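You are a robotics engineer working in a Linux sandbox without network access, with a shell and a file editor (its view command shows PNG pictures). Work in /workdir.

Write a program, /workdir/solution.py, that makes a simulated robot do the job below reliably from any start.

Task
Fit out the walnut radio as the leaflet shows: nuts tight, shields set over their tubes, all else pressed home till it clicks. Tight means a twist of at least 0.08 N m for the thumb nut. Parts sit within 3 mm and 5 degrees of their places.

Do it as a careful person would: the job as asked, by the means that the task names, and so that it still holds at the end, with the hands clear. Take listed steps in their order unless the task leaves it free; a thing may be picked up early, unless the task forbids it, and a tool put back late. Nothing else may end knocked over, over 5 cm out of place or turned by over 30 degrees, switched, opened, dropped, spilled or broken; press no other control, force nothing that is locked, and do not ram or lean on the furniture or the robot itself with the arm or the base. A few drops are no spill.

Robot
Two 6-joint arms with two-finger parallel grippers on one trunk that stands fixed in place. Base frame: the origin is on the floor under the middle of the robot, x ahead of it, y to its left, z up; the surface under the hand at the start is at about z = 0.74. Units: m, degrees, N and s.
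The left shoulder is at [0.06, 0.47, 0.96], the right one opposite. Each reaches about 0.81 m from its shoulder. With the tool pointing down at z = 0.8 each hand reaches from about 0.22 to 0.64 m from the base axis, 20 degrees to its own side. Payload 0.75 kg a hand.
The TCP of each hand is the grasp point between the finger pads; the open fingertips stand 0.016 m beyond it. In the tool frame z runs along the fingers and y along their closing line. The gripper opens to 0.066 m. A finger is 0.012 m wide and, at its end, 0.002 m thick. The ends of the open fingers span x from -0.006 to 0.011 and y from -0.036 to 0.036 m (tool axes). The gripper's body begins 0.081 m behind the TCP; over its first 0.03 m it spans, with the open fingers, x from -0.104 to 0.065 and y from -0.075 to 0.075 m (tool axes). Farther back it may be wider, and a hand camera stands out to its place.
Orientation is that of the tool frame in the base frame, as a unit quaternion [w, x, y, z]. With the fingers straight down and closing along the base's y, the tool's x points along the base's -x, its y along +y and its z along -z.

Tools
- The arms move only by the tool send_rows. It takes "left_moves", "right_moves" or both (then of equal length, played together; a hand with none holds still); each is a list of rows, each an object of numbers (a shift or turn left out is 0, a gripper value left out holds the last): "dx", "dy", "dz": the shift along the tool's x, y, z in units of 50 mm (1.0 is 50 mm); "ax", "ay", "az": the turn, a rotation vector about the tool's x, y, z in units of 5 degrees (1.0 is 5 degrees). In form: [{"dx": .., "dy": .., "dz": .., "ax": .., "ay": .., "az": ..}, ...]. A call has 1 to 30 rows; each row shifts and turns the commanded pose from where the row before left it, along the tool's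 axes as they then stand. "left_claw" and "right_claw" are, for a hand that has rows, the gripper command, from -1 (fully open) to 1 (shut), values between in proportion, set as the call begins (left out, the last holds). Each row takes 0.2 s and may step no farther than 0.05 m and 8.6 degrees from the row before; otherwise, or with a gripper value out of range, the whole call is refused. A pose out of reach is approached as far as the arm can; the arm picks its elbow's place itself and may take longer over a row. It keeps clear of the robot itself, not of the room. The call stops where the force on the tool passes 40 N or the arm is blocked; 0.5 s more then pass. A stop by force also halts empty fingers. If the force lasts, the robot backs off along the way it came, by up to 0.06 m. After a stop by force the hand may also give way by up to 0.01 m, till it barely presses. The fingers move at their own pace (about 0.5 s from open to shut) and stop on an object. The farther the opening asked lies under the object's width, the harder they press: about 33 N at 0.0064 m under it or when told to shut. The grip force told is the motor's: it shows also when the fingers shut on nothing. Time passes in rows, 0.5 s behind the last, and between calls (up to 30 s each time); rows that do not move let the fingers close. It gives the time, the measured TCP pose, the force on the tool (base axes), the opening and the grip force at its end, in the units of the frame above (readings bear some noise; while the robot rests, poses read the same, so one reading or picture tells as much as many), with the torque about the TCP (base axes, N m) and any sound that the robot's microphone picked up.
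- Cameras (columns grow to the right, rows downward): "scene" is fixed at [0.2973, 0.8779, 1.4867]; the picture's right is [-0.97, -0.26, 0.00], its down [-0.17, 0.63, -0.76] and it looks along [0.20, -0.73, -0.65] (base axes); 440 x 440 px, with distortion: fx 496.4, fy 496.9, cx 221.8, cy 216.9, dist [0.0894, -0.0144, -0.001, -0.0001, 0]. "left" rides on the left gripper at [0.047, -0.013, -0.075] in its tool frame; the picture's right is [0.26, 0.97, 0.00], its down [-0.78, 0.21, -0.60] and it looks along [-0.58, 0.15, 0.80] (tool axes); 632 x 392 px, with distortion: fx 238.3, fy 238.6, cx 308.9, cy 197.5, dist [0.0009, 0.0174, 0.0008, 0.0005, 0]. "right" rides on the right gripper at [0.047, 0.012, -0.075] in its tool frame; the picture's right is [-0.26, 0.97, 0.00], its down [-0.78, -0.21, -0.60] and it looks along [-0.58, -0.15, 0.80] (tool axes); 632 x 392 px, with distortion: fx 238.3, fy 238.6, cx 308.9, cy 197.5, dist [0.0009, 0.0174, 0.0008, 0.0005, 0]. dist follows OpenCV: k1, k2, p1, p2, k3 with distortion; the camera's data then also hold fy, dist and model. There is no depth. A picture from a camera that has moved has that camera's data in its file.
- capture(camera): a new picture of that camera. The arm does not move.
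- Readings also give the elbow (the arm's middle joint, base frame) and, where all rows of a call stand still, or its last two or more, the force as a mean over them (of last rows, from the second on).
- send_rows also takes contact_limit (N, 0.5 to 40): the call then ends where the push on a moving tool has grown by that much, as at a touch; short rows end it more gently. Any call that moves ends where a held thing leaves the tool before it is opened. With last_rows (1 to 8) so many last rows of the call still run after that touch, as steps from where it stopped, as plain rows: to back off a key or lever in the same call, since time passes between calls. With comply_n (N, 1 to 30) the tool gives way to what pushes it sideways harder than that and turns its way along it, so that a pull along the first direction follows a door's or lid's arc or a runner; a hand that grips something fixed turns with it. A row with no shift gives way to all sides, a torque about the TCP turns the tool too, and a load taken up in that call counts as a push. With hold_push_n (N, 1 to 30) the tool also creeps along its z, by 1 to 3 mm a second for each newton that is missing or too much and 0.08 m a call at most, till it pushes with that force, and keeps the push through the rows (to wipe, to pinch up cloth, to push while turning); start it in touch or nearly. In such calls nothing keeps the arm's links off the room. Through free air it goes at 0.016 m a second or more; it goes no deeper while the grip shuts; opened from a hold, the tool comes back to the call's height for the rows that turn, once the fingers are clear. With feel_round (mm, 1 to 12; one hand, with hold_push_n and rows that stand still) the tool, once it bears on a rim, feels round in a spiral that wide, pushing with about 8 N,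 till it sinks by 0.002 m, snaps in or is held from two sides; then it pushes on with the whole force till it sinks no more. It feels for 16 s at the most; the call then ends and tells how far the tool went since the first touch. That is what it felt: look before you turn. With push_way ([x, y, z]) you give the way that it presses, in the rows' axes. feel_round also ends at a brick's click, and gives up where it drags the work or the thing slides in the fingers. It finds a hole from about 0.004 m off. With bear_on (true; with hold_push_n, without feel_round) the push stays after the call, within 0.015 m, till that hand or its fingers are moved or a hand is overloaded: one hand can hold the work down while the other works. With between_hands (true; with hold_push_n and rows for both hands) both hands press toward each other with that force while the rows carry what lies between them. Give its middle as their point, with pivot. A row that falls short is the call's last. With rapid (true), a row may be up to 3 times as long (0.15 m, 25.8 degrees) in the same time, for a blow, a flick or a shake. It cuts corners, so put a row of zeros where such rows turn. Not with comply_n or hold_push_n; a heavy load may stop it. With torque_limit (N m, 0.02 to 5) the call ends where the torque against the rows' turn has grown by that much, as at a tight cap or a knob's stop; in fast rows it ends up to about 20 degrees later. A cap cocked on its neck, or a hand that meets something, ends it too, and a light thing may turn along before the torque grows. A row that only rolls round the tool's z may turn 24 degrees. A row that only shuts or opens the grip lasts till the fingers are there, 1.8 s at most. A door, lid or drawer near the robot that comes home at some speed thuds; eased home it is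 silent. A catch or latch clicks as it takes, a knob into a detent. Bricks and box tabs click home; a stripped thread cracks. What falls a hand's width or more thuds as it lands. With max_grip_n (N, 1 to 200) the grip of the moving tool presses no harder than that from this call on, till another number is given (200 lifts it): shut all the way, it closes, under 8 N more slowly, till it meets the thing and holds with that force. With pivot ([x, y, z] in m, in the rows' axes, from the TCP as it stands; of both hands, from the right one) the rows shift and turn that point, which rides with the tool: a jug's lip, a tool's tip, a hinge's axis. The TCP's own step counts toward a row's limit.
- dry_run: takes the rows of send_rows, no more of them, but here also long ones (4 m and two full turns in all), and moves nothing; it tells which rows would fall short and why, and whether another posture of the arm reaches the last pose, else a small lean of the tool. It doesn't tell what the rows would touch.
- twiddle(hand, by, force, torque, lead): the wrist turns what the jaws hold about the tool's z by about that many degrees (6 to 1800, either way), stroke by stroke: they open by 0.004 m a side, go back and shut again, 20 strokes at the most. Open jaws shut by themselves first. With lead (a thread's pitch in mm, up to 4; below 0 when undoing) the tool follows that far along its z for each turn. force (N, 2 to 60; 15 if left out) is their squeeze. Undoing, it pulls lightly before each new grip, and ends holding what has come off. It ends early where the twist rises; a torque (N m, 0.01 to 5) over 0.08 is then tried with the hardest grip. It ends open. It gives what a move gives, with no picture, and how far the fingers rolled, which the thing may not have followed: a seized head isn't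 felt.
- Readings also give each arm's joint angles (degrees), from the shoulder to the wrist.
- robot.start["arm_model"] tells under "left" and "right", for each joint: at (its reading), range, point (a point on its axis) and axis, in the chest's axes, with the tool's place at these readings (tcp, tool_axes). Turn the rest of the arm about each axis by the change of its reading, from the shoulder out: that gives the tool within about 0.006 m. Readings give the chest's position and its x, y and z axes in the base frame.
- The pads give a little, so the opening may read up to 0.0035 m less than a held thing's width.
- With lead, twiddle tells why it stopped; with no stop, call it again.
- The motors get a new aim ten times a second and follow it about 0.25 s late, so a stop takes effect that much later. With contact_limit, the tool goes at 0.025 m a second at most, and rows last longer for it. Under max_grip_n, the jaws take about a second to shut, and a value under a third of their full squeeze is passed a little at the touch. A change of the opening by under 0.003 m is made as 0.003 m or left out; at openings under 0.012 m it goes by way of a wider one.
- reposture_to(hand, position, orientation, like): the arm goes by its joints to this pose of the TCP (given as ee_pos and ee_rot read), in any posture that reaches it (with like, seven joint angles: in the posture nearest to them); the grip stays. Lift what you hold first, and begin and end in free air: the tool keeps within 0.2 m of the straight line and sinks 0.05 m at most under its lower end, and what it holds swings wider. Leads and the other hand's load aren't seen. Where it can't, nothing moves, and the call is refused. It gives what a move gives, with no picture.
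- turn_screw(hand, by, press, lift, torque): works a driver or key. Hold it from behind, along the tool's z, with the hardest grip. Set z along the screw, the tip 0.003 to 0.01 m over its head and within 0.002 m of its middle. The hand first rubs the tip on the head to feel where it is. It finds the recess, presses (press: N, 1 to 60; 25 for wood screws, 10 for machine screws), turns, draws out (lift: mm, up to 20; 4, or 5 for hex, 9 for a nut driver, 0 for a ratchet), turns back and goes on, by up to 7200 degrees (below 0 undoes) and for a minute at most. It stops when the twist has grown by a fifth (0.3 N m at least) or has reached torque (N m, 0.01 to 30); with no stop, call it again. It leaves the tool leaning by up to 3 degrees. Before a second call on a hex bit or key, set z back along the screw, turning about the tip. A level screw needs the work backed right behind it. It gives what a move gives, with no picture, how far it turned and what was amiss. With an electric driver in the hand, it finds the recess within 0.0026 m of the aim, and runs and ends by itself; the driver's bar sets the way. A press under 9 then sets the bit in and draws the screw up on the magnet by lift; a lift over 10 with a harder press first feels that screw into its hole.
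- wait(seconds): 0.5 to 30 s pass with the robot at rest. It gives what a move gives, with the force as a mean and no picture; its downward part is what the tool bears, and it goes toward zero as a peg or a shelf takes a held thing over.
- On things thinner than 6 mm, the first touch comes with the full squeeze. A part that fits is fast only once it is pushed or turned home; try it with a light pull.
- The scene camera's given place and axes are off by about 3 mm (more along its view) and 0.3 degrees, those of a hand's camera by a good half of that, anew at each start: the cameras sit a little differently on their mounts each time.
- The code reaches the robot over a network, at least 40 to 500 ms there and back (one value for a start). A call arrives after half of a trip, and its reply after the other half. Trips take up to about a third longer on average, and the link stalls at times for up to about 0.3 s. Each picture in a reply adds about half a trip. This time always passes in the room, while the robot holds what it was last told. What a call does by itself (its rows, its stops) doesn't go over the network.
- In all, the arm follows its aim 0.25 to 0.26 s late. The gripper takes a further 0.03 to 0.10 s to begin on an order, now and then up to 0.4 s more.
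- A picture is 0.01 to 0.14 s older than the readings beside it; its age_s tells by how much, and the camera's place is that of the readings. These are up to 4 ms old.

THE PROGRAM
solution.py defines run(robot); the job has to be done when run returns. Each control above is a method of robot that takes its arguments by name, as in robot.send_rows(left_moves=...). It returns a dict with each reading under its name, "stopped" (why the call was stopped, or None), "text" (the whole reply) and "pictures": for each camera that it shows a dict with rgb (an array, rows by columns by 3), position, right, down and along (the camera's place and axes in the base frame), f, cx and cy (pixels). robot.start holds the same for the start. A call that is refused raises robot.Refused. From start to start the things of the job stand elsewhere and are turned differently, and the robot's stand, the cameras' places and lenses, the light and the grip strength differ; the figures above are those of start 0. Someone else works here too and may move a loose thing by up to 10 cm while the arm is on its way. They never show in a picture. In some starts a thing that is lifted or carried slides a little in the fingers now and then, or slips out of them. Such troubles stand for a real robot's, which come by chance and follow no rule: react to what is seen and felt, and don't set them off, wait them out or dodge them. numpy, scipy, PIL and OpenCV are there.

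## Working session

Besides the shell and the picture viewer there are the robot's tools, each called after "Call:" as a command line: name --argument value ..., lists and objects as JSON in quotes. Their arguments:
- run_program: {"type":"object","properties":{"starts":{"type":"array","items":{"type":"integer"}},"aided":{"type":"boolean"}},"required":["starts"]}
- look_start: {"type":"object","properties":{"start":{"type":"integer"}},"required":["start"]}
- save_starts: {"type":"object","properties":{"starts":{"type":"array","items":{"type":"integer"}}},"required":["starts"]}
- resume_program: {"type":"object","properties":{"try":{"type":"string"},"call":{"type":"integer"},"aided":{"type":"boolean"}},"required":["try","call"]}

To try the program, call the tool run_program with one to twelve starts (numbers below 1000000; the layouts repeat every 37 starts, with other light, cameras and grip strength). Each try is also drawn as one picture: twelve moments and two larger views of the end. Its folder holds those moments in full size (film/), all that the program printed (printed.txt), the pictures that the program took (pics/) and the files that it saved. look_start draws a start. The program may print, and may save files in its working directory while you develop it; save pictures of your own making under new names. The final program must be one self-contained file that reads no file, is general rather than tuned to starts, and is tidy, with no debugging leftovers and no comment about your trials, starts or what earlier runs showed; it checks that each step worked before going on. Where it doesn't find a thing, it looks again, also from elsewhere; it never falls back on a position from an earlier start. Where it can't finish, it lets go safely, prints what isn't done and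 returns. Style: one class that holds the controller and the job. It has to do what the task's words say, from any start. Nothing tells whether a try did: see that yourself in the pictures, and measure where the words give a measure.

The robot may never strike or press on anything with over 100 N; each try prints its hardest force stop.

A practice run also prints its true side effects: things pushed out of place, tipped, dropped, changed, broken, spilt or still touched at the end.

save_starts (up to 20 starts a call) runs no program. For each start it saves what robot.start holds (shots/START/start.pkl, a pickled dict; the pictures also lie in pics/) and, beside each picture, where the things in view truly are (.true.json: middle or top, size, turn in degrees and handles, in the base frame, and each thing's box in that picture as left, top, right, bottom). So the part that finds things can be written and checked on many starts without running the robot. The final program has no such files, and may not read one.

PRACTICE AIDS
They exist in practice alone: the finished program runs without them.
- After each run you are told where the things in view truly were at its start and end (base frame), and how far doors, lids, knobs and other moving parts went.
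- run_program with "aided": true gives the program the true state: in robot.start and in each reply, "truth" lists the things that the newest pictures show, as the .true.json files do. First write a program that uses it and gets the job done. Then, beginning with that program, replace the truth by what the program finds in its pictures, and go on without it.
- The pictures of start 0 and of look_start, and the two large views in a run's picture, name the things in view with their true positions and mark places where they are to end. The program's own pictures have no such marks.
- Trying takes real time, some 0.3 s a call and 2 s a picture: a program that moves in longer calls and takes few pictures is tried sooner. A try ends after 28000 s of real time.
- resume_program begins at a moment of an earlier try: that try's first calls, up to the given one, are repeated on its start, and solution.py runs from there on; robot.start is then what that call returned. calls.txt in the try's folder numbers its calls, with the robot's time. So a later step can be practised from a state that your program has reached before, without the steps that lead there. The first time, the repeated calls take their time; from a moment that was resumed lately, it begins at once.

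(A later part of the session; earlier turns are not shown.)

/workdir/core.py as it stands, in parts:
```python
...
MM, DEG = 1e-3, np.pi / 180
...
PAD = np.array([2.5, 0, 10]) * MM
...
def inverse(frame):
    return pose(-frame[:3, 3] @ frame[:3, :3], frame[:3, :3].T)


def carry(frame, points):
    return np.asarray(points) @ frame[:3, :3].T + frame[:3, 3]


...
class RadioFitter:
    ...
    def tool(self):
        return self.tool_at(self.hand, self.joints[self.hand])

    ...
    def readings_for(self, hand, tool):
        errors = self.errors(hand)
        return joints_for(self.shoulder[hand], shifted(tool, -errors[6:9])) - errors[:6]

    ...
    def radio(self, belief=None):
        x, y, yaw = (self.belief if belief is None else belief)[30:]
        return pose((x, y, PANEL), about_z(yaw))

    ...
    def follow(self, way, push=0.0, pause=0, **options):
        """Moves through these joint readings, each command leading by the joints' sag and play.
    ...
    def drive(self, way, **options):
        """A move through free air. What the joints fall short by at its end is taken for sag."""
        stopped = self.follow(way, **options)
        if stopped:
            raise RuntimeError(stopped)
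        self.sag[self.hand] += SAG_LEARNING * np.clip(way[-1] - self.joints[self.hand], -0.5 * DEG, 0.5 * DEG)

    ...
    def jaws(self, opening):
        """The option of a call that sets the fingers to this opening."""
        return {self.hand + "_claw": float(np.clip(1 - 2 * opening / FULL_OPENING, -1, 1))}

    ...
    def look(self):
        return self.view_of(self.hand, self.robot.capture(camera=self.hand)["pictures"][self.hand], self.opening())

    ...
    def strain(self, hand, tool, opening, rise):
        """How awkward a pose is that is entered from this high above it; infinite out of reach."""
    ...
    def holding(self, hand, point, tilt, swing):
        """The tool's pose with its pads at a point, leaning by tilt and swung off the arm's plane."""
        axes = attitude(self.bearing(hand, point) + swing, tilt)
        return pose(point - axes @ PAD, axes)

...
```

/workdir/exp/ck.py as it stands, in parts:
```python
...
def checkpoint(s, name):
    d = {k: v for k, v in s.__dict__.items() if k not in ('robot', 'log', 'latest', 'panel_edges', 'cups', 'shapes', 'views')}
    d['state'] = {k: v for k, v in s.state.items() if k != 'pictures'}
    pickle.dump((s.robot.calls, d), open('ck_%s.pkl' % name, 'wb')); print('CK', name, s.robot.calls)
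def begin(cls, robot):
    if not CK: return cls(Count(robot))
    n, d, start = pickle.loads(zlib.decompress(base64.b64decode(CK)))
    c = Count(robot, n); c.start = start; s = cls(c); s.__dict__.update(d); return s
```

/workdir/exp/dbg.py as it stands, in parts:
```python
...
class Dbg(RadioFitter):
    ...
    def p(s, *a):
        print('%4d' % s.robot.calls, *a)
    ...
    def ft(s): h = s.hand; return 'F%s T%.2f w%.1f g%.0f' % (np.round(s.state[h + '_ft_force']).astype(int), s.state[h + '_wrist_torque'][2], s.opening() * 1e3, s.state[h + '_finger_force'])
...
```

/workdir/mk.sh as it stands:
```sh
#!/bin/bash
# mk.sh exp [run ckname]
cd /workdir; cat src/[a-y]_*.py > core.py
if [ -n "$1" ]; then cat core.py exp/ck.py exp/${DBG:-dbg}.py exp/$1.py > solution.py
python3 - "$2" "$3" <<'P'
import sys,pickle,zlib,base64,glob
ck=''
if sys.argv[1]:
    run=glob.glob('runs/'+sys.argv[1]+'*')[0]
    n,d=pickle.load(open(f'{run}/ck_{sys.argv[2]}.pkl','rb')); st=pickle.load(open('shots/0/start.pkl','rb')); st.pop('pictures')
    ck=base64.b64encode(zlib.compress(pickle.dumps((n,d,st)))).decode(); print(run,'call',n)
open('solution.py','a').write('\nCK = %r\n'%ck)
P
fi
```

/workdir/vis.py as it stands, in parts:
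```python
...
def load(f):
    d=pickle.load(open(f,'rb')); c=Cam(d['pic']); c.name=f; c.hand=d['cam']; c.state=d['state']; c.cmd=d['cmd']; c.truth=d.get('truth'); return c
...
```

```bash
cd /workdir; cat src/f_plan.py src/g_job.py
```

```text
    # ------------------------------------------------------------ planning

    def room(self, points, but=None):
        """How far each point lies from the table, the radio and the parts."""
        local = carry(inverse(self.radio()), points)
        outside = np.c_[np.abs(local[:, :2]) - CABINET, local[:, 2]]
        gaps = np.minimum(points[:, 2] - TABLE, np.linalg.norm(np.maximum(outside, 0), axis=1) + np.minimum(outside.max(1), 0))
        for part in self.parts:
            if part is not self.load and part is not but:
                local, shape = carry(inverse(part.frame), points), part.kind.shape
                near = np.linalg.norm(local - shape.middle, axis=1) < shape.span + 0.03
                if near.any():
                    gaps[near] = np.minimum(gaps[near], gap_to(shape, local[near]))
        return gaps

    def strain(self, hand, tool, opening, rise):
        """How awkward a pose is that is entered from this high above it; infinite out of reach."""
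        poses = [shifted(tool, height * UP) for height in np.linspace(0, rise, int(rise / 0.03) + 2)]
        if not all(self.reaches(hand, each) for each in poses):
            return np.inf
        points = hand_points(round(opening, 3))
        gaps = np.min([self.room(carry(each, points)) for each in poses], 0)
        gaps[:12] += 12 * MM
        joints = self.readings_for(hand, tool) / DEG
        return ((max(0, 14 - gaps.min() / MM) / 4) ** 2 + (max(0, 60 - joints[2]) / 14) ** 2
                + (max(0, 35 - joints[4]) / 14) ** 2 + (joints[3] / 70) ** 2)

    def holding(self, hand, point, tilt, swing):
        """The tool's pose with its pads at a point, leaning by tilt and swung off the arm's plane."""
        axes = attitude(self.bearing(hand, point) + swing, tilt)
        return pose(point - axes @ PAD, axes)

    def best_swing(self, hand, point, tilt, opening, rise):
        """The strain and the pose of the least awkward way to hold something at a point."""
        options = []
        for swing in np.arange(-90, 91, 15) * DEG:
            tool = self.holding(hand, point, tilt, swing)
            options.append((self.strain(hand, tool, opening, rise) + (swing / (50 * DEG)) ** 2, tool))
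        return min(options, key=lambda option: option[0])

    def plan_carry(self, hands, parts, place):
        """Picks the hand, the part and the poses that bring one of these parts to a place best."""
        kind, plans = parts[0].kind, []
        opening, above = kind.width + 0.012, kind.shape.height - kind.grip + 0.025
        for hand in hands:
            for tilt in np.arange(0, 56, 7.5) * DEG:
                cost, put = self.best_swing(hand, place + kind.grip * UP, tilt, opening, max(above, kind.entry + 0.02))
                for part in parts if cost < np.inf else ():
                    more, take = self.best_swing(hand, carry(part.frame, kind.grip * UP), tilt, opening + 0.004, above)
                    plans.append(Record(cost=cost + more + (tilt / (25 * DEG)) ** 2, hand=hand, part=part, take=take, put=put))
        return min(plans + [Record(cost=np.inf)], key=lambda plan: plan.cost)

    def swept_points(self):
        """Points on the hand and on what it holds, in the tool frame."""
        points = hand_points(round(self.opening(), 3))[::3]
        return np.vstack([points, carry(self.load.held, self.load.kind.shape.rims[::5, :3])]) if self.load else points

    def raised(self, tool, floor):
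        """The pose lifted till nothing hangs below floor, and drawn in as far as the arm needs for that."""
        lift = max(0, floor - carry(tool, self.swept_points())[:, 2].min()) * UP
        inward = -about_z(self.bearing(self.hand, tool[:3, 3]))[:, 0]
        options = [shifted(tool, lift + back * inward) for back in np.arange(0, 0.2, 0.005)]
        return next((option for option in options if self.reaches(self.hand, option)), tool)

    def travel(self, goal, **options):
        """Moves to a pose over whatever stands between, no higher than needed."""
        here, points, ways = self.tool(), self.swept_points(), []
        for floor in np.arange(0.86, 1.07, 0.025):
            up, over = self.raised(here, floor), self.raised(goal, floor)
            first, last = self.readings_for(self.hand, up), self.readings_for(self.hand, over)
            count = int(np.abs((last - first) / (np.array([3.5, 3.5, 4, 7, 7, 7]) * DEG)).max()) + 2
            across = list(np.linspace(first, last, count)[1:])
            gap = min(self.room(carry(self.tool_at(self.hand, joints), points)).min() for joints in [first] + across)
            ways.append((gap, self.line(here, up) + across + self.line(over, goal, 0.02)))
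            if gap > 0.024:
                break
        self.drive(max(ways, key=lambda way: way[0])[1], **options)

    def facing(self, position, tilt, swing=0, roll=0):
        """A pose of the working hand; angles in degrees, with y, swing and roll as for the left hand."""
        side = 1 if self.hand == "left" else -1
        position = np.multiply(position, (1, side, 1))
        axes = attitude(self.bearing(self.hand, position) + side * swing * DEG, tilt * DEG)
        return pose(position, axes @ about_z(side * roll * DEG))

    def park(self):
        self.travel(self.facing((0.33, 0.45, 1.05), 10))

    def use(self, hand):
        if hand != self.hand:
            self.park()
            self.hand = hand

    # ------------------------------------------------------------ handling one part

    def measure_standing(self, part, reach):
        """Looks for a part that stands within reach of where it is thought to be."""
        fit = self.sight(self.look(), part, part.frame, [part.frame], grid((reach, MM), (reach, MM), (2 * MM, 2 * MM)),
                         [reach, reach, 2.5 * MM, 0.3 * DEG, 0.3 * DEG, 1e-4])
        if fit.share < 0.4:
            raise RuntimeError("it isn't where it was seen")
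        part.frame = fit.frame

    def measure_load(self, view, slide=1.5 * MM):
        """Measures how the load sits in the fingers; it may have slid or swung between them."""
        part, tool = self.load, self.tool_at(view.hand, view.joints)
        frame, pads = tool @ part.held, pose(PAD)
        guesses = [tool @ nudged(pads, (0, 0, 0, 0, swing, 0)) @ inverse(pads) @ part.held
                   for swing in grid((slide / MM * DEG, 3 * DEG))[:, 0]]
        fit = self.sight(view, part, frame, guesses, grid((slide, MM), 0, (slide, MM)) @ tool[:3, :3].T,
                         [slide, slide, slide, slide / MM * DEG, slide / MM * DEG, 1e-4])
        if fit.share > 0.4:
            part.held = inverse(tool) @ fit.frame
        return fit

    def take(self, part, tool):
        """Picks a part up; tool is the pose that grips it where it is now thought to stand."""
        kind = part.kind
        offset = tool[:3, 3] - carry(part.frame, kind.grip * UP)
        above = kind.shape.height - kind.grip + 0.025

        def over(height):
            return pose(carry(part.frame, kind.grip * UP) + offset + height * UP, tool[:3, :3])

        self.travel(over(above), **self.jaws(kind.width + 0.016))
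        self.measure_standing(part, 0.016)
        self.go(over(above - 0.017), 0.01)
        self.measure_standing(part, 0.005)
        self.go(over(4 * MM), 0.006)
        self.settle(over(0), PAD, 1.3 * MM, 1.5 * MM)
        self.grip(0, max_grip_n=200)
        if abs(self.opening() - kind.width) > 4 * MM:
            raise RuntimeError("the fingers didn't close on it")
        held = inverse(self.tool()) @ part.frame
        part.held, self.load = shifted(held, (0, -carry(held, kind.grip * UP)[1], 0)), part
        self.go(shifted(self.tool(), (above + 0.005) * UP), 0.008)
        self.measure_load(self.look(), 3 * MM)

    def over_place(self, axes, at, height):
        """The tool's pose near these axes that holds the load upright at this height over a place."""
        held = self.load.held
        axes = turn(np.cross(axes @ held[:3, 2], UP)) @ axes
        return pose(carry(self.radio(), (*at, height)) - axes @ held[:3, 3], axes)

    def load_on_panel(self):
        return carry(inverse(self.radio()) @ self.tool(), self.load.held[:3, 3])

    def set_in(self, axes, at):
        """Steers the load over its place and lowers it in. If it lands on the rim, it is lifted and tried again."""
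        kind = self.load.kind
        self.travel(self.over_place(axes, at, kind.entry + 0.03))
        for height in (0.014, 0.006):
            view = self.look()
            self.measure_load(view, 5 * MM)
            self.learn_panel(view, (8, 5, 3, 2))
            self.go(self.over_place(axes, at, kind.entry + height), 0.006)
        for attempt in range(8):
            view = self.look()
            self.measure_load(view)
            self.learn_panel(view)
            aside = at + 0.6 * MM * np.sqrt(attempt) * about_z(2.4 * attempt)[:2, 0]
            self.settle(self.over_place(axes, aside, kind.entry + 2.5 * MM), self.load.held[:3, 3], kind.clearance, 2 * MM)
            self.follow(self.line(self.tool(), self.over_place(axes, aside, kind.rest), 2 * MM), push=2)
            if self.load_on_panel()[2] < kind.rest + 2.5 * MM:
                return
            self.go(self.over_place(axes, at, kind.entry + 5 * MM), 4 * MM)
        raise RuntimeError("it won't go into its place")

    def let_go(self):
        """Takes the strain off the load, opens the fingers and lifts them clear."""
        part = self.load
        self.follow([self.joints[self.hand]])
        part.frame, self.load = self.tool() @ part.held, None
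        self.grip(part.kind.width + 0.012)
        self.go(shifted(self.tool(), (part.kind.shape.height - part.kind.grip + 0.02) * UP), 0.008)
```

```bash
cd /workdir; cat exp/ck.py exp/dbg.py exp/e8.py dv.py crop.py
```

```text
import pickle, base64, time, zlib
class Count:
    def __init__(s, robot, n=0): s.r, s.calls = robot, n; s.start = robot.start; s.Refused = robot.Refused
    def __getattr__(s, name):
        f = getattr(s.r, name)
        def g(**k):
            s.calls += 1; return f(**k)
        return g
def checkpoint(s, name):
    d = {k: v for k, v in s.__dict__.items() if k not in ('robot', 'log', 'latest', 'panel_edges', 'cups', 'shapes', 'views')}
    d['state'] = {k: v for k, v in s.state.items() if k != 'pictures'}
    pickle.dump((s.robot.calls, d), open('ck_%s.pkl' % name, 'wb')); print('CK', name, s.robot.calls)
def begin(cls, robot):
    if not CK: return cls(Count(robot))
    n, d, start = pickle.loads(zlib.decompress(base64.b64decode(CK)))
    c = Count(robot, n); c.start = start; s = cls(c); s.__dict__.update(d); return s

np.set_printoptions(precision=1, suppress=True, linewidth=200)
class Dbg(RadioFitter):
    quiet = False
    def __init__(s, robot):
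        s.things = {}; s.n = 0
        super().__init__(robot); s.see(robot.start)
    def p(s, *a):
        print('%4d' % s.robot.calls, *a)
    def see(s, r):
        t = r.get('truth') or []
        if isinstance(t, dict): t = t.get('things', sum([v if isinstance(v, list) else v.get('things', []) for v in t.values()], []))
        s.latest = t
        for x in t: s.things[(x['name'], tuple(np.round(x['centre'], 2)))] = x
    def look(s):
        r = s.robot.capture(camera=s.hand); shot = r['pictures'][s.hand]; s.see(r)
        view = s.view_of(s.hand, shot, s.opening()); s.n += 1; view.n = s.n
        ps = [(p.name, p.frame, getattr(p, 'held', None) if p is s.load else None) for p in s.parts]
        pickle.dump(dict(hand=s.hand, shot=shot, opening=s.opening(), belief=s.belief, doubt=s.doubt, truth=s.latest, ps=ps), open('v%03d.pkl' % s.n, 'wb'))
        return view
    def ft(s): h = s.hand; return 'F%s T%.2f w%.1f g%.0f' % (np.round(s.state[h + '_ft_force']).astype(int), s.state[h + '_wrist_torque'][2], s.opening() * 1e3, s.state[h + '_finger_force'])
    def note(s, r):
        super().note(r)
        extra = [l for l in r['text'].split('\n') if not l.startswith(('t:', 'left_', 'right_', 'chest', 'stops so far')) and 'joints allow' not in l]
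        if extra: s.p('>>', ' | '.join(extra)[:200])
    def sight(s, view, part, frame, *a):
        r = super().sight(view, part, frame, *a); d = inverse(frame) @ r.frame
        s.p(' sight v%d' % view.n, part.name, 'held' if part is s.load else '', 'score %.2f share %.2f n%d' % (r.score, r.share, r.count), 'moved', (r.frame - frame)[:3, 3] * 1e3, 'lean', np.degrees(r.frame[:2, 2]))
        return r
    def learn_panel(s, view, *a):
        T = inverse(s.radio()) @ s.tool_at(view.hand, view.joints); r = super().learn_panel(view, *a)
        s.p(' panel v%d' % view.n, r.good, '%.2f n%d' % (r.share, r.count), 'tool shift', (inverse(s.radio()) @ s.tool_at(view.hand, view.joints) - T)[:3, 3] * 1e3); return r
    def settle(s, tool, point, *a, **k):
        n = s.robot.calls; super().settle(tool, point, *a, **k); s.p(' settled in', s.robot.calls - n, (carry(s.tool(), point) - carry(tool, point)) * 1e3)
    def off(s, at):
        P = inverse(s.radio()) @ s.tool() @ s.load.held
        return np.r_[P[:3, 3] * 1e3 - (*np.multiply(at, 1e3), 0), np.degrees(P[:2, 2])]
    def follow(s, way, push=0., **k):
        r = super().follow(way, push, **k)
        if push and s.load: s.p(' pushed', push, s.off(s.at), s.ft())
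        return r
    def set_in(s, axes, at):
        s.at = at; super().set_in(axes, at)
    def setup(s):
        for h in HANDS[::-1]: s.hand = h; s.anchor()
        for h in HANDS[::-1]: s.hand = h; s.go(s.facing((.33, .45, 1.05), 10))
        for h in HANDS:
            s.use(h) if h != 'left' else None
            s.go(s.facing((0.40, 0.14, 1.02), 0, 25))
            r = s.acquire(s.look(), h == 'left')
            c = s.radio()[:3, 3] * (1, 1 if h == 'left' else -1, 1)
            for d, tilt, dyaw, roll in (((-.02, .03, .16), 25, 0, 0), ((-.04, -.0, .15), 20, 45, 0), ((-.0, .1, .15), 10, -25, 0), ((-.08, .06, .11), 20, 10, 0), ((-.05, .05, .18), 25, 10, 30)):
                T = s.facing(c + d, tilt, dyaw, roll)
                if s.reaches(h, T): s.travel(T); s.learn_panel(s.look(), (10, 8, 5, 3, 2))
            s.travel(s.facing((.40, .55, .95), 0, 0)); r = s.learn_fingers(s.look()); s.p('fingers', r.share, r.count, s.errors(h)[9:12] * 1e3)
    def true_parts(s, extra=()):
        s.parts = []
        for x in s.things.values():
            k = next((k for k in KINDS if x['name'].split()[-1] == k), None)
            if k: s.parts.append(Record(name=k if k != 'coil' else x['name'], kind=KINDS[k], frame=pose((*x['centre'][:2], x['foot_top_z'][0]))))
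        for k, p, yaw in extra: s.parts.append(Record(name=k, kind=KINDS[k], frame=pose(p, about_z(yaw * DEG))))
    def bring(s, name, at):
        at = np.array(at) * MM
        loose = [p for p in s.parts if p.name == name and p.frame[2, 3] < .78]
        t = time.process_time(); plan = s.plan_carry(HANDS, loose, carry(s.radio(), (*at, loose[0].kind.home)))
        s.p('PLAN', name, plan.hand, 'cost %.1f' % plan.cost, 'take', s.readings_for(plan.hand, plan.take) / DEG, 'put', s.readings_for(plan.hand, plan.put) / DEG, 'tilt %.0f' % np.degrees(np.arccos(-plan.put[2, 2])), '%.1fs' % (time.process_time() - t))
        s.use(plan.hand); s.take(plan.part, plan.take); s.set_in(plan.put[:3, :3], at); s.axes = plan.put[:3, :3]
        return plan.part
    def dump(s):
        pickle.dump(dict(belief=s.belief, things=s.things), open('log.pkl', 'wb'))
def press_test(s, part, grip_forces=(8, 14, 20, 26)):
    n = len(s.sounds); q = s.readings_for(s.hand, shifted(s.tool(), -1.5 * MM * UP))
    for f in grip_forces:
        s.follow([q], push=f)
        if 'snap' in s.sounds[n:]: break
    s.let_go(); s.measure_standing(part, .004); s.p('on panel', (inverse(s.radio()) @ part.frame)[:3, 3] * 1e3)
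    if 'snap' in s.sounds[n:]: return
    z, w = part.kind.press; top = carry(s.radio(), (*s.at, z)); tip = np.array([5, 0, 16]) * MM
    T = pose(top - s.axes @ tip, s.axes); s.grip(w); s.settle(shifted(T, 5 * MM * UP), tip, MM, 2 * MM); q = s.readings_for(s.hand, T)
    for f in (3, 8, 14, 20, 26, 32, 37):
        st = s.follow([q], push=f); s.p(' top', f, (s.tool() - T)[:3, 3] * 1e3, s.ft())
        if st or 'snap' in s.sounds[n:]: break
    s.follow([s.joints[s.hand]]); s.go(shifted(T, .025 * UP), .008); s.grip(.05); s.measure_standing(part, .004); s.p('on panel', (inverse(s.radio()) @ part.frame)[:3, 3] * 1e3)
def run(robot):
    s = begin(Dbg, robot); s.setup(); s.true_parts([('driver', (.6006, -.179, .74), 0), ('horn', (.717, -.2116, .746), -88.3)]); checkpoint(s, 'setup')
    for name, at in (('tube', TUBE_SOCKETS[2]), ('green coil', COIL_CUPS['green']), ('dial', DIAL_SHAFTS[1]), ('knob', KNOB_SHAFTS[1]), ('driver', DRIVER_CUP)):
        try: press_test(s, s.bring(name, at))
        except RuntimeError as e:
            s.p('FAIL', e)
            if s.load: s.let_go()
        checkpoint(s, name.split()[-1])
    s.bring('nut', STUDS[1]); checkpoint(s, 'nut')
    s.dump()
from core import *
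import pickle,glob,json,time
np.set_printoptions(precision=4,suppress=True,linewidth=200)
def fitter(n):
    return RadioFitter(Record(start=pickle.load(open(f'shots/{n}/start.pkl','rb'))))
def show(view,sets,s=2,gamma=.7,crop=None):
    im=cv2.resize(((np.clip(view.image,0,255)/255.)**gamma*255).astype('uint8'),None,fx=s,fy=s,interpolation=cv2.INTER_CUBIC)
    for uv,col in sets:
        for u in uv:
            if np.abs(u).max()<2000: cv2.circle(im,tuple(np.round(((u+.5)*s-.5)*16).astype(int)),12,col,-1,cv2.LINE_AA,4)
    if crop is not None:
        c,r=crop; im=cv2.getRectSubPix(im,(int(2*r*s),int(2*r*s)),(float(c[0]*s),float(c[1]*s)))
    return np.ascontiguousarray(im[::-1,::-1,::-1])
def sheet(ims,cols,name='v/a.png'):
    h=max(i.shape[0] for i in ims); w=max(i.shape[1] for i in ims); M=np.zeros((h*((len(ims)+cols-1)//cols),w*cols,3),'uint8')
    for k,i in enumerate(ims): M[k//cols*h:k//cols*h+i.shape[0],k%cols*w:k%cols*w+i.shape[1]]=i
    cv2.imwrite(name,M)
def loadv(run,k,f=None,final=False):
    n=int(run.split('start')[-1]); d=pickle.load(open(f'runs/{run}/v{k:03d}.pkl','rb'))
    f=f or fitter(n if n<20 else 0); f.belief=pickle.load(open(f'runs/{run}/log.pkl','rb'))['belief'] if final else d['belief']; f.doubt=d['doubt']; f.parts=[Record(name=n,kind=KINDS[n.split()[-1]],frame=F,held=H) for n,F,H in d.get('ps',[])]; f.load=next((p for p in f.parts if p.held is not None),None); f.hand=d['hand']
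    v=f.view_of(d['hand'],d['shot'],d['opening']); v.truth=d['truth']; v.k=k; v.opening=d['opening']; return f,v
def ortho(f,v,z,x=(.25,.85),y=(-.55,.65),res=.001):
    X,Y=np.meshgrid(np.arange(x[1],x[0],-res),np.arange(y[1],y[0],-res),indexing='ij')
    P=carry(inverse(f.camera(v)),np.stack([X,Y,0*X+z],-1)); im=sample(v.image,pixels(v,P)); im[~in_sight(v,P,v.fingers)]*=.3
    im=np.ascontiguousarray(np.clip(im,0,255).astype('uint8')[...,::-1])
    for a in np.arange(np.ceil(x[0]*10)/10,x[1],.1): r=int((x[1]-a)/res); cv2.line(im,(0,r),(9999,r),(255,200,0),1); cv2.putText(im,'%.1f'%a,(2,r-2),0,.4,(255,255,0))
    for a in np.arange(np.ceil(y[0]*10)/10,y[1],.1): r=int((y[1]-a)/res); cv2.line(im,(r,0),(r,9999),(255,200,0),1); cv2.putText(im,'%.1f'%a,(r+2,12),0,.4,(255,255,0))
    return im
def plot(series,name='v/a.png',W=640,H=400,cols=3):
    ims=[]
    for title,sets in series:
        im=np.full((H,W,3),255,'uint8'); A=np.vstack([np.c_[s[0],s[1]] for s in sets]); lo,hi=A.min(0),A.max(0)+1e-9
        tr=lambda P:np.round(np.c_[45+(P[:,0]-lo[0])/(hi[0]-lo[0])*(W-55),H-25-(P[:,1]-lo[1])/(hi[1]-lo[1])*(H-45)]).astype(int)
        for k in range(6):
            v=lo+(hi-lo)*k/5; p=tr(v[None])[0]; cv2.line(im,(p[0],20),(p[0],H-25),(220,)*3); cv2.line(im,(45,p[1]),(W-10,p[1]),(220,)*3)
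            cv2.putText(im,'%.3g'%v[0],(p[0]-15,H-8),0,.4,(0,0,0)); cv2.putText(im,'%.3g'%v[1],(2,p[1]+4),0,.4,(0,0,0))
        for s,c in zip(sets,[(200,0,0),(0,0,200),(0,150,0),(0,150,200),(150,0,150),(0,0,0)]*3):
            P=tr(np.c_[s[0],s[1]])
            if len(s)>2: cv2.polylines(im,[P.astype('int32')],False,c,1,cv2.LINE_AA)
            for p in P: cv2.circle(im,tuple(map(int,p)),2,c,-1)
        cv2.putText(im,title,(50,14),0,.5,(0,0,0)); ims.append(im)
    sheet(ims,cols,name)
from dv import *
import sys,glob
def crops(run,ks,r=70,s=2.5,cols=4,name=None):
    run=glob.glob('runs/'+run+'*')[0][5:]; ims=[]
    for k in ks:
        f,v=loadv(run,k); C=inverse(f.camera(v)); sets=[]
        try: g,_=loadv(run,k+1)
        except: g=f
        c=pixels(v,carry(inverse(f.lens(v.hand)),np.array([.0025,0,.02])))
        if f.load is not None:
            p=g.load if g.load is not None else f.load; F=inverse(f.lens(v.hand))@p.held
        else:
            p=min([p for p in g.parts if name in (None,p.name)],key=lambda p:np.linalg.norm(p.frame[:3,3]-f.tool_at(v.hand,v.joints)[:3,3])); F=C@p.frame
        c=pixels(v,carry(F,p.kind.shape.middle)); E=outline_of(p.kind.shape,inverse(F)[:3,3]); H=carry(F,E[:,:3]); sets.append((pixels(v,H[in_sight(v,H,v.fingers)]),(0,255,0)))
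        im=show(v,sets,s,gamma=.6,crop=(c,r)); cv2.putText(im,str(k),(3,14),0,.5,(255,255,0)); ims.append(im)
    sheet(ims,cols)
if __name__=='__main__': crops(sys.argv[1],eval(sys.argv[2]),*[eval(a) for a in sys.argv[3:]])
```

View /workdir/start0/pics/000_scene.png

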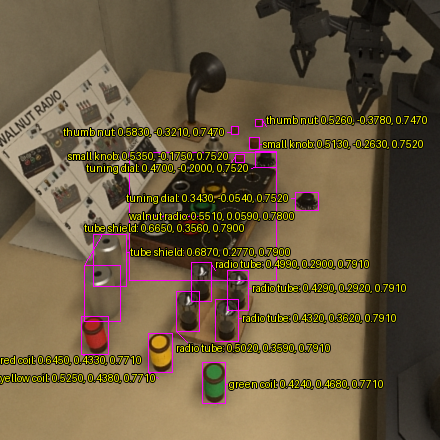

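```bash
cd /workdir; ls runs/015_start1 | head -30; ls runs/015_start1/film; ls v; cat runs/015_start1/printed.txt | tail -60; ls shots/1 shots/1/pics; python3 -c "
import json
d=json.load(open('shots/1/pics/000_scene.true.json'))
print(json.dumps(d)[:2500])"
```

```text
calls.txt
ck_coil.pkl
ck_dial.pkl
ck_driver.pkl
ck_knob.pkl
ck_nut.pkl
ck_setup.pkl
ck_tube.pkl
film
film.png
log.pkl
pics
printed.txt
solution.py
v001.pkl
v002.pkl
v003.pkl
v004.pkl
v005.pkl
v006.pkl
v007.pkl
v008.pkl
v009.pkl
v010.pkl
v011.pkl
v012.pkl
v013.pkl
v014.pkl
v015.pkl
v016.pkl
00_0s.png
01_24s.png
02_53s.png
03_83s.png
04_109s.png
05_139s.png
06_175s.png
07_220s.png
08_273s.png
09_342s.png
10_426s.png
11_509s.png
a.png
b.png
m.png
mask_left.png
mask_right.png
s13.png
s4.png
 136  pushed 2 [ 2.7  3.5 13.2 -0.8 -1. ] F[0 0 9] T0.02 w24.6 g31
 138  sight v42 knob held score 0.53 share 0.57 n21 moved [-1.1 -0.8 -0.1] lean [-0.  -0.1]
 138  panel v42 True 0.66 n124 tool shift [-0.  -0.1  0. ]
 142  settled in 4 [0.2 0.  1.8]
 143  pushed 2 [ 0.1  2.  10.6 -0.4 -0.4] F[-1  0 14] T0.00 w24.6 g31
 145  sight v43 knob held score 0.51 share 0.65 n24 moved [ 0.1 -0.1  0.4] lean [ 0.3 -0.2]
 145  panel v43 True 0.63 n116 tool shift [ 0. -0.  0.]
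 150  settled in 5 [ 0.4 -0.5  1.2]
 151  pushed 2 [ 1.3  2.9 10.3 -0.2 -0.2] F[-3 -2 14] T0.01 w24.6 g31
 153  sight v44 knob held score 0.51 share 0.59 n22 moved [-0.3  0.2 -0.3] lean [-0.1 -0.7]
 153  panel v44 True 0.62 n117 tool shift [-0. -0.  0.]
 156  settled in 3 [0.2 0.3 1. ]
 157  pushed 2 [ 0.1  2.3 10.2 -0.6 -0.7] F[ 1  4 14] T0.06 w24.4 g31
 159  sight v45 knob held score 0.49 share 0.66 n25 moved [ 0.3 -0.3  0.8] lean [0.5 0.7]
 159  panel v45 True 0.67 n125 tool shift [-0. -0.  0.]
 164  settled in 5 [ 0.6 -0.2  1.1]
 165  pushed 2 [-0.2  1.2 10.8 -0.  -0.2] F[-3 -3 15] T-0.01 w24.6 g31
 167  sight v46 knob held score 0.53 share 0.58 n22 moved [-0.1 -0.2  0.2] lean [0.3 0.5]
 167  panel v46 True 0.64 n121 tool shift [0. 0. 0.]
 172  settled in 5 [ 0.3 -0.6  0.6]
 173  pushed 2 [ 1.7  3.5 12.2 -0.7 -0.8] F[-3 -2 10] T-0.01 w24.4 g30
 175  sight v47 knob held score 0.47 share 0.37 n14 moved [-0.2 -0.1 -0.2] lean [0.3 0.1]
 175  panel v47 True 0.66 n124 tool shift [-0. -0.  0.]
 181  settled in 6 [0.5 0.4 2.5]
 182  pushed 2 [ 0.5  1.8 10.6 -0.5 -0.6] F[ 1  0 15] T-0.03 w24.4 g31
 183 FAIL it won't go into its place
CK knob 186
 186 PLAN driver right cost 0.9 take [28.1 50.3 66.1  1.6 40.1  4.7] put [37.2 47.6 59.1  1.6 49.9  4.7] tilt 23 0.6s
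 188  sight v48 driver  score 0.50 share 0.47 n76 moved [ 0.2 -1.2 -2.4] lean [-0.1 -0.1]
 190  sight v49 driver  score 0.55 share 0.60 n102 moved [-0.8  0.1  1.4] lean [-0.2  0. ]
 193  settled in 2 [-0.6 -1.  -1.2]
 196  sight v50 driver held score 0.59 share 0.63 n72 moved [ 2.3  0.9 -0.9] lean [0.5 0.3]
 198  sight v51 driver held score 0.70 share 0.77 n89 moved [ 0.3 -0.4  0.1] lean [-1.   0.3]
 198  panel v51 True 0.73 n223 tool shift [0.2 0.1 0.3]
 200  sight v52 driver held score 0.65 share 0.75 n86 moved [-0.1  0.1 -0.3] lean [-0. -0.]
 200  panel v52 True 0.69 n194 tool shift [0.2 0.  0.3]
 202  sight v53 driver held score 0.67 share 0.76 n87 moved [ 0.   0.1 -0.3] lean [-0.3 -0.2]
 202  panel v53 True 0.67 n181 tool shift [ 0.1 -0.   0.2]
 205  settled in 3 [-0.4  0.1 -0.5]
 206  pushed 2 [ 0.3 -0.4  0.2  0.   0.1] F[0 0 3] T-0.02 w26.4 g31
 207  pushed 8 [ 0.7 -0.1 -0.5 -0.1  0. ] F[-3 -2 13] T0.01 w26.4 g31
 208 >> heard: snap
 208  pushed 14 [ 0.5 -0.2 -1.6  0.   0.1] F[ 0  0 19] T-0.05 w26.4 g31
 212  sight v54 driver  score 0.62 share 0.57 n96 moved [-2.  -0.3  1.7] lean [0.  0.3]
 212 on panel [  66.1 -125.8    0.5]
CK driver 212
 212 PLAN nut right cost 0.1 take [20.3 51.8 66.6  1.5 53.3  4.7] put [40.5 46.  63.8  1.5 61.9  4.7] tilt 8 1.8s
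 214  sight v55 nut  score 0.71 share 0.97 n87 moved [-4.  -4.1 -0.7] lean [0.1 0.1]
 216  sight v56 nut  score 0.69 share 0.97 n87 moved [0.3 0.2 0.4] lean [0.1 0.1]
 218  settled in 1 [0.7 1.  0.9]
 221  sight v57 nut held score 0.64 share 1.00 n49 moved [-0.1  0.2  0.1] lean [0.8 0.1]
 223  sight v58 nut held score 0.57 share 0.94 n47 moved [-0.5 -0.3  0.8] lean [-0.7 -0.1]
 223  panel v58 True 0.86 n185 tool shift [ 0.1  0.  -0. ]
 225  sight v59 nut held score 0.56 share 0.84 n42 moved [-0.3 -0.1  0.3] lean [ 0.4 -0.3]
 225  panel v59 True 0.88 n131 tool shift [ 0.1  0.  -0.1]
 227  sight v60 nut held score 0.54 share 0.94 n46 moved [ 0.5  0.2 -0.5] lean [-1.  -0.5]
 227  panel v60 True 0.83 n124 tool shift [ 0.1  0.  -0. ]
 233  settled in 6 [-1.5  0.3 -1.1]
 234  pushed 2 [-0.9 -0.4 13.7  0.2  0.1] F[-5 -4  7] T0.03 w17.8 g31
CK nut 234
shots/1:
pics
start.pkl

shots/1/pics:
000_left.json
000_left.png
000_left.true.json
000_right.json
000_right.png
000_right.true.json
000_scene.json
000_scene.png
000_scene.true.json
{"time_s": 0.0, "things": [{"name": "walnut radio", "centre": [0.492, 0.038, 0.78], "size": [0.328, 0.218, 0.08], "yaw": -90.0, "tilt": 0, "foot_top_z": [0.74, 0.82], "box": [138, 171, 270, 305]}, {"name": "tube shield", "centre": [0.645, 0.237, 0.79], "size": [0.048, 0.047, 0.1], "yaw": -79.0, "tilt": 0, "foot_top_z": [0.74, 0.84], "box": [104, 243, 130, 272]}, {"name": "tube shield", "centre": [0.647, 0.329, 0.79], "size": [0.048, 0.047, 0.1], "yaw": -114.0, "tilt": 0, "foot_top_z": [0.74, 0.84], "box": [78, 269, 107, 299]}, {"name": "thumb nut", "centre": [0.584, -0.274, 0.747], "size": [0.019, 0.019, 0.014], "yaw": -112.0, "tilt": 0, "foot_top_z": [0.74, 0.754], "box": [237, 145, 243, 152]}, {"name": "thumb nut", "centre": [0.614, -0.345, 0.747], "size":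 [0.019, 0.019, 0.014], "yaw": -61.0, "tilt": 0, "foot_top_z": [0.74, 0.754], "box": [241, 125, 247, 133]}, {"name": "radio tube", "centre": [0.478, 0.321, 0.791], "size": [0.038, 0.038, 0.09], "yaw": -95.0, "tilt": 0, "foot_top_z": [0.746, 0.836], "box": [136, 308, 154, 327]}, {"name": "radio tube", "centre": [0.548, 0.316, 0.791], "size": [0.038, 0.038, 0.09], "yaw": -95.0, "tilt": 0, "foot_top_z": [0.746, 0.836], "box": [116, 291, 133, 310]}, {"name": "radio tube", "centre": [0.473, 0.251, 0.791], "size": [0.038, 0.038, 0.09], "yaw": -95.0, "tilt": 0, "foot_top_z": [0.746, 0.836], "box": [155, 287, 171, 307]}, {"name": "radio tube", "centre": [0.543, 0.246, 0.791], "size": [0.038, 0.038, 0.09], "yaw": -95.0, "tilt": 0, "foot_top_z": [0.746, 0.836], "box": [135, 270, 152, 290]}, {"name": "red coil", "centre": [0.694, 0.424, 0.771], "size": [0.035, 0.035, 0.062], "yaw": -78.0, "tilt": 0, "foot_top_z": [0.74, 0.802], "box": [44, 296, 66, 316]}, {"name": "green coil", "centre": [0.44, 0.41, 0.771], "size": [0.035, 0.035, 0.062], "yaw": -85.0, "tilt": 0, "foot_top_z": [0.74, 0.802], "box": [126, 349, 144, 367]}, {"name": "yellow coil", "centre": [0.532, 0.484, 0.771], "size": [0.035, 0.035, 0.062], "yaw": -119.0, "tilt": 0, "foot_top_z": [0.74, 0.802], "box": [75, 354, 96, 372]}, {"name": "tuning dial", "centre": [0.334, -0.133, 0.752], "size": [0.054, 0.051, 0.024], "yaw": -100.0, "tilt": 0, "foot_top_z": [0.74, 0.764], "box": [275, 214, 294, 231]}, {"name": "tuning dial", "centre": [0.37, -0.268, 0.752], "size": [0.054, 0.051, 0.024], "yaw": -56.0, "tilt": 0, "foot_top_z": [0.74, 0.764], "box": [288, 176, 306, 191]}, {"name": "small knob", "centre": [0.449, -0.169, 0.752], "size": [0.026, 0.026, 0.024],
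```

```bash
cd /workdir; cat > exp/e9.py <<'E'
def nut_truth(s):
    s.look()
    for x in s.latest:
        if 'nut' in x['name'] and x['centre'][2] > .79: s.p('   TRUE', x['centre'], x['yaw'], x['tilt'], x['foot_top_z'], {k: v for k, v in x.items() if k not in ('name','centre','yaw','tilt','foot_top_z','box','size')})
def run(robot):
    s = begin(Dbg, robot); part = s.load; at = s.at
    nut_truth(s)
    T = s.tool(); tilt = np.arccos(-T[2, 2]); pad = carry(inverse(s.radio()) @ T, PAD); z = pad[2]
    s.p('tilt', tilt / DEG, 'pad', pad * 1e3)
    def T_at(swing, tilt, z): return s.holding(s.hand, carry(s.radio(), (*at, z)), tilt, swing * DEG)
    for t in (7.5, 15, 22.5): s.p(t, np.array([s.strain(s.hand, T_at(w, t * DEG, z), .028, 0) for w in range(-90, 91, 15)]))
    def way(a, b, tilt, z0, z1): 
        n = int(abs(b - a) / 8) + 2
        return [s.readings_for(s.hand, T_at(w, tilt, h)) for w, h in zip(np.linspace(a, b, n)[1:], np.linspace(z0, z1, n)[1:])]
    def rep(tag): s.p(tag, (carry(inverse(s.radio()) @ s.tool(), PAD) - (*at, 0)) * 1e3, s.ft(), np.round(s.state[s.hand + '_wrist_torque'], 2))
    s.load = None
    s.follow(way(0, -45, tilt, z, z), push=2); rep('first'); nut_truth(s)
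    tilt = 15 * DEG
    for k in range(14):
        s.drive(way(-50, 50, tilt, z, z), pause=3, **s.jaws(.028)); rep('back')
        st = s.follow(way(50, -50, tilt, z, z), push=2, pause=6, max_grip_n=18, **s.jaws(0)); rep('turn %s' % st); nut_truth(s)
        z = max(z - .3 * MM, 15 * MM)
    checkpoint(s, 'screwed')
E
./mk.sh e9 015 nut
```

```text
runs/015_start1 call 234
```

Call:
resume_program --try "015_start1" --call 234 --aided true

```text
start 1: the program ran to its end; ended at 676 s after 45 calls; force stops 0; side effects: wireless nut0 is still touched; picture: runs/016_start1/film.png
truly, at the start (base frame, m): walnut radio middle [0.492, 0.038, 0.78], turned -90.0 degrees; tube shield middle [0.645, 0.237, 0.79], turned -79.0 degrees; tube shield middle [0.647, 0.329, 0.79], turned -114.0 degrees; thumb nut middle [0.584, -0.274, 0.747], turned -112.0 degrees; thumb nut middle [0.614, -0.345, 0.747], turned -61.0 degrees; radio tube middle [0.478, 0.321, 0.791], turned -95.0 degrees; radio tube middle [0.548, 0.316, 0.791], turned -95.0 degrees; radio tube middle [0.473, 0.251, 0.791], turned -95.0 degrees; radio tube middle [0.543, 0.246, 0.791], turned -95.0 degrees; red coil middle [0.694, 0.424, 0.771], turned -78.0 degrees; green coil middle [0.44, 0.41, 0.771], turned -85.0 degrees; yellow coil middle [0.532, 0.484, 0.771], turned -119.0 degrees; tuning dial middle [0.334, -0.133, 0.752], turned -100.0 degrees; tuning dial middle [0.37, -0.268, 0.752], turned -56.0 degrees; small knob middle [0.449, -0.169, 0.752], turned -73.0 degrees; small knob middle [0.524, -0.205, 0.752], turned -118.0 degrees
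truly, at the end (base frame, m): walnut radio middle [0.492, 0.038, 0.78], turned -90.0 degrees; tube shield middle [0.645, 0.237, 0.79], turned -79.0 degrees; tube shield middle [0.647, 0.329, 0.79], turned -114.0 degrees; thumb nut middle [0.489, -0.1, 0.817], turned 12.0 degrees; thumb nut middle [0.614, -0.345, 0.747], turned -61.0 degrees; radio tube middle [0.478, 0.321, 0.791], turned -95.0 degrees; radio tube middle [0.548, 0.316, 0.791], turned -95.0 degrees; radio tube middle [0.472, 0.252, 0.791], turned -95.0 degrees; radio tube middle [0.558, 0.037, 0.845], turned -141.0 degrees; red coil middle [0.694, 0.424, 0.771], turned -78.0 degrees; green coil middle [0.492, 0.068, 0.831], turned -119.0 degrees; yellow coil middle [0.532, 0.484, 0.771], turned -119.0 degrees; tuning dial middle [0.426, 0.078, 0.813], turned -111.0 degrees; tuning dial middle [0.37, -0.268, 0.752], turned -56.0 degrees; small knob middle [0.449, -0.169, 0.752], turned -73.0 degrees; small knob middle [0.427, -0.072, 0.814], turned -119.0 degrees
 [-0.2 -0.7 21.9] F[-5 -4  0] T-0.06 w27.9 g0 [ 0.1 -0.1 -0.1]
 245 turn None [ 0.  -0.4 21.1] F[-5 -6  4] T0.02 w16.9 g18 [0.1 0.  0. ]
 246    TRUE [0.489, -0.1, 0.819] -77.0 0 [0.812, 0.826] {}
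 247 back [ 0.3  0.2 20.5] F[ 5  3 -1] T-0.03 w27.9 g0 [-0.1  0.1 -0. ]
 248 turn None [ 0.6 -0.4 19.7] F[-2 -4  0] T0.06 w16.9 g18 [ 0.3 -0.1  0.1]
 249    TRUE [0.489, -0.1, 0.819] -168.0 0 [0.812, 0.826] {}
 250 back [ 0.3 -0.1 22.6] F[-5 -4  0] T-0.04 w27.9 g0 [ 0.1 -0.1 -0. ]
 251 turn None [ 2.1 -0.7 21.8] F[-3 -4  1] T0.05 w16.9 g17 [ 0.3 -0.1  0.1]
 252    TRUE [0.489, -0.1, 0.819] 102.0 0 [0.812, 0.826] {}
 253 back [-0.1 -0.4 22. ] F[-5 -4 -1] T-0.04 w27.9 g0 [ 0.1 -0.1 -0. ]
 254 turn None [ 1.9 -0.6 21.2] F[-3 -6  1] T0.04 w16.9 g17 [ 0.2 -0.1  0. ]
 255    TRUE [0.489, -0.1, 0.819] 12.0 0 [0.812, 0.826] {}
 256 back [-0.5  0.4 21.3] F[-4 -3  0] T-0.02 w27.9 g0 [ 0.1 -0.1 -0. ]
 257 turn None [ 1.8 -0.9 20.6] F[-4 -5  0] T0.04 w16.9 g18 [ 0.3 -0.1  0. ]
 258    TRUE [0.489, -0.1, 0.819] -78.0 0 [0.812, 0.826] {}
 259 back [ 0.1  0.2 21.5] F[-2 -1  0] T0.01 w27.9 g0 [0.  0.1 0. ]
 260 turn None [ 1.4 -0.6 20.8] F[-2 -4  2] T0.03 w16.9 g18 [ 0.2 -0.1  0. ]
 261    TRUE [0.489, -0.1, 0.818] -167.0 0 [0.811, 0.825] {}
 262 back [ 0.9 -0.4 19.9] F[-4 -3  0] T-0.03 w27.9 g0 [ 0.1 -0.1 -0. ]
 263 turn None [ 1.1 -0.5 19.4] F[-4 -5  0] T0.06 w16.9 g18 [ 0.2 -0.1  0.1]
 264    TRUE [0.489, -0.1, 0.818] 102.0 0 [0.811, 0.825] {}
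 265 back [ 0.6  2.  19.9] F[ 0  1 -1] T-0.03 w27.9 g0 [ 0.1  0.  -0. ]
 266 turn None [ 2.5 -1.1 19.5] F[-1 -2  0] T0.02 w16.9 g18 [ 0.2 -0.1  0. ]
 267    TRUE [0.489, -0.1, 0.818] 12.0 0 [0.811, 0.825] {}
 268 back [-0.1 -1.3 21.2] F[-4 -3  1] T-0.05 w27.9 g0 [ 0.1 -0.  -0.1]
 269 turn None [ 0.4 -0.6 20.3] F[-5 -6  4] T0.03 w16.9 g18 [ 0.2 -0.1  0. ]
 270    TRUE [0.489, -0.1, 0.818] -77.0 0 [0.811, 0.825] {}
 271 back [ 0.7  0.3 19.6] F[3 2 0] T0.04 w27.9 g0 [-0.1  0.1  0. ]
 272 turn None [ 1.6 -0.5 19.1] F[-4 -4  1] T0.03 w16.9 g18 [ 0.2 -0.1  0. ]
 273    TRUE [0.489, -0.1, 0.818] -168.0 0 [0.811, 0.825] {}
 274 back [-1.2  0.1 18.6] F[-1  0  0] T0.01 w27.9 g0 [-0.1  0.1  0. ]
 275 turn None [ 1.3 -0.7 18.3] F[-4 -5  1] T0.04 w16.9 g18 [ 0.2 -0.   0. ]
 276    TRUE [0.489, -0.1, 0.817] 102.0 0 [0.81, 0.824] {}
 277 back [ 0.1 -1.3 18.6] F[-5 -4 -1] T-0.07 w27.9 g0 [ 0.1 -0.1 -0.1]
 278 turn None [ 0.9 -0.5 17.8] F[-5 -5  1] T0.03 w16.9 g18 [ 0.3 -0.1  0. ]
 279    TRUE [0.489, -0.1, 0.817] 12.0 0 [0.81, 0.824] {}
CK screwed 279
```

```bash
cd /workdir; head -12 runs/016_start1/printed.txt; cat > exp/e9.py <<'E'
def nut_truth(s):
    s.look()
    for x in s.latest:
        if 'nut' in x['name'] and x['centre'][2] > .79: return x['yaw'], x['foot_top_z'][0]
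def run(robot):
    s = begin(Dbg, robot); at = s.at
    z = 17.5 * MM
    def T_at(swing, tilt, z): return s.holding(s.hand, carry(s.radio(), (*at, z)), tilt, swing * DEG)
    def way(a, b, tilt, z0, z1): 
        n = int(abs(b - a) / 8) + 2
        return [s.readings_for(s.hand, T_at(w, tilt, h)) for w, h in zip(np.linspace(a, b, n)[1:], np.linspace(z0, z1, n)[1:])]
    def rep(tag, *a): s.p(tag, (carry(inverse(s.radio()) @ s.tool(), PAD) - (*at, 0)) * 1e3, s.ft(), *a)
    tilt = 15 * DEG; a = 50
    for k in range(18):
        s.drive(way(-a, 70, tilt, z, z), pause=2, **s.jaws(.028)); a = 70; t0 = s.state['right_wrist_torque'][2]
        st = s.follow(way(a, -a, tilt, z, z), push=2, pause=5, max_grip_n=18 if k < 15 else 200, **s.jaws(0)); rep('turn %s' % st, t0, nut_truth(s))
        z = max(z - .3 * MM, 15.5 * MM)
        if k == 5: checkpoint(s, 'near')
E
./mk.sh e9 016 screwed
```

```text
 235    TRUE [0.489, -0.1, 0.82] -92.0 0 [0.813, 0.827] {}
 235 tilt 7.482448443373724 pad [  -1.3 -137.4   22.2]
 235 7.5 [0.4 0.1 0.  0.  0.  0.  0.  0.  0.  0.  0.  0.2 0.4]
 235 15 [0.5 0.1 0.  0.  0.  0.  0.  0.  0.  0.  0.1 0.1 0.5]
 235 22.5 [0.7 0.1 0.1 0.1 0.1 0.  0.  0.  0.1 0.1 0.1 0.1 0.7]
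 236 first [ 1.  -0.5 22.1] F[-7 -6  3] T0.03 w17.8 g31 [ 0.2 -0.   0. ]
 237    TRUE [0.489, -0.1, 0.82] -137.0 0 [0.813, 0.827] {}
 238 back [ 1.2  0.  21.7] F[1 1 0] T0.02 w27.7 g0 [0.  0.1 0. ]
 239 turn None [ 1.1 -0.6 21. ] F[-5 -6  3] T0.03 w18.0 g17 [ 0.2 -0.1  0. ]
 240    TRUE [0.489, -0.1, 0.82] 119.0 0 [0.813, 0.827] {}
 241 back [-0.3 -0.  21.7] F[-3 -2 -1] T-0.03 w27.9 g0 [ 0.1 -0.  -0. ]
 242 turn None [ 0.4 -0.5 21.6] F[-6 -6  2] T0.05 w16.9 g17 [ 0.2 -0.   0.1]
runs/016_start1 call 279
```

Call:
resume_program --try "016_start1" --call 279 --aided true

```text
start 1: the program ran to its end; ended at 915 s after 54 calls; force stops 0; side effects: wireless nut0 is still touched; picture: runs/017_start1/film.png
truly, at the start (base frame, m): walnut radio middle [0.492, 0.038, 0.78], turned -90.0 degrees; tube shield middle [0.645, 0.237, 0.79], turned -79.0 degrees; tube shield middle [0.647, 0.329, 0.79], turned -114.0 degrees; thumb nut middle [0.584, -0.274, 0.747], turned -112.0 degrees; thumb nut middle [0.614, -0.345, 0.747], turned -61.0 degrees; radio tube middle [0.478, 0.321, 0.791], turned -95.0 degrees; radio tube middle [0.548, 0.316, 0.791], turned -95.0 degrees; radio tube middle [0.473, 0.251, 0.791], turned -95.0 degrees; radio tube middle [0.543, 0.246, 0.791], turned -95.0 degrees; red coil middle [0.694, 0.424, 0.771], turned -78.0 degrees; green coil middle [0.44, 0.41, 0.771], turned -85.0 degrees; yellow coil middle [0.532, 0.484, 0.771], turned -119.0 degrees; tuning dial middle [0.334, -0.133, 0.752], turned -100.0 degrees; tuning dial middle [0.37, -0.268, 0.752], turned -56.0 degrees; small knob middle [0.449, -0.169, 0.752], turned -73.0 degrees; small knob middle [0.524, -0.205, 0.752], turned -118.0 degrees
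truly, at the end (base frame, m): walnut radio middle [0.492, 0.038, 0.78], turned -90.0 degrees; tube shield middle [0.645, 0.237, 0.79], turned -79.0 degrees; tube shield middle [0.647, 0.329, 0.79], turned -114.0 degrees; thumb nut middle [0.489, -0.1, 0.815], turned -92.0 degrees; thumb nut middle [0.614, -0.345, 0.747], turned -61.0 degrees; radio tube middle [0.478, 0.321, 0.791], turned -95.0 degrees; radio tube middle [0.548, 0.316, 0.791], turned -95.0 degrees; radio tube middle [0.472, 0.252, 0.791], turned -95.0 degrees; radio tube middle [0.558, 0.037, 0.845], turned -141.0 degrees; red coil middle [0.694, 0.424, 0.771], turned -78.0 degrees; green coil middle [0.492, 0.068, 0.831], turned -119.0 degrees; yellow coil middle [0.532, 0.484, 0.771], turned -119.0 degrees; tuning dial middle [0.426, 0.078, 0.813], turned -111.0 degrees; tuning dial middle [0.37, -0.268, 0.752], turned -56.0 degrees; small knob middle [0.449, -0.169, 0.752], turned -73.0 degrees; small knob middle [0.427, -0.072, 0.814], turned -119.0 degrees
 282 turn None [ 1.6 -1.2 18.6] F[-7 -9  5] T0.07 w17.6 g17 -0.07 (-131.0, 0.81)
 285 turn None [ 0.4 -0.7 15.7] F[-4 -5  1] T0.02 w16.9 g17 0.01 (84.0, 0.809)
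 288 turn None [ 1.7 -1.4 19.4] F[-5 -7  5] T0.02 w16.9 g16 -0.04 (-52.0, 0.809)
 291 turn None [-0.5 -0.1 16.6] F[-7 -8  5] T0.04 w16.9 g19 0.0 (173.0, 0.809)
 294 turn None [-0.1 -0.2 15.1] F[-5 -6  1] T0.09 w16.9 g16 -0.01 (38.0, 0.809)
 297 turn None [ 1.  -0.7 17.2] F[-7 -9  6] T0.24 w17.2 g16 -0.06 (-92.0, 0.808)
CK near 297
 300 turn None [-2.5  0.9 12.6] F[-4 -4  4] T0.18 w16.9 g18 -0.01 (-92.0, 0.808)
 303 turn None [-3.5  1.3 12.2] F[-7 -7  2] T0.19 w16.9 g18 -0.01 (-92.0, 0.808)
 306 turn None [-3.6  1.4 12.4] F[-4 -3  3] T0.13 w16.9 g18 -0.05 (-92.0, 0.808)
 309 turn None [-2.8  0.9 12.8] F[-6 -7  2] T0.18 w16.9 g18 0.04 (-92.0, 0.808)
 312 turn None [-2.7  1.2 11.7] F[-7 -6  0] T0.13 w16.9 g18 -0.05 (-92.0, 0.808)
 315 turn None [-4.3  1.6 12.1] F[-6 -6  0] T0.18 w16.9 g18 -0.05 (-92.0, 0.808)
 318 turn None [-2.5  1.2 13.1] F[-3 -3  3] T0.14 w16.9 g18 -0.03 (-92.0, 0.808)
 321 turn None [-1.5  0.5 13. ] F[-6 -8  0] T0.23 w17.2 g17 -0.01 (-92.0, 0.808)
 324 turn None [-2.5  1.  12.9] F[-2 -3  3] T0.10 w16.9 g18 -0.05 (-92.0, 0.808)
 327 turn None [ 0.7 -1.  13.9] F[-7 -8  0] T0.35 w16.7 g31 -0.07 (-92.0, 0.808)
 330 turn None [ 0.3 -0.5 13.6] F[-6 -7  2] T0.35 w16.7 g31 -0.02 (-92.0, 0.808)
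 333 turn None [-1.6  0.5 14.3] F[-6 -8  1] T0.39 w16.7 g31 -0.04 (-92.0, 0.808)
```

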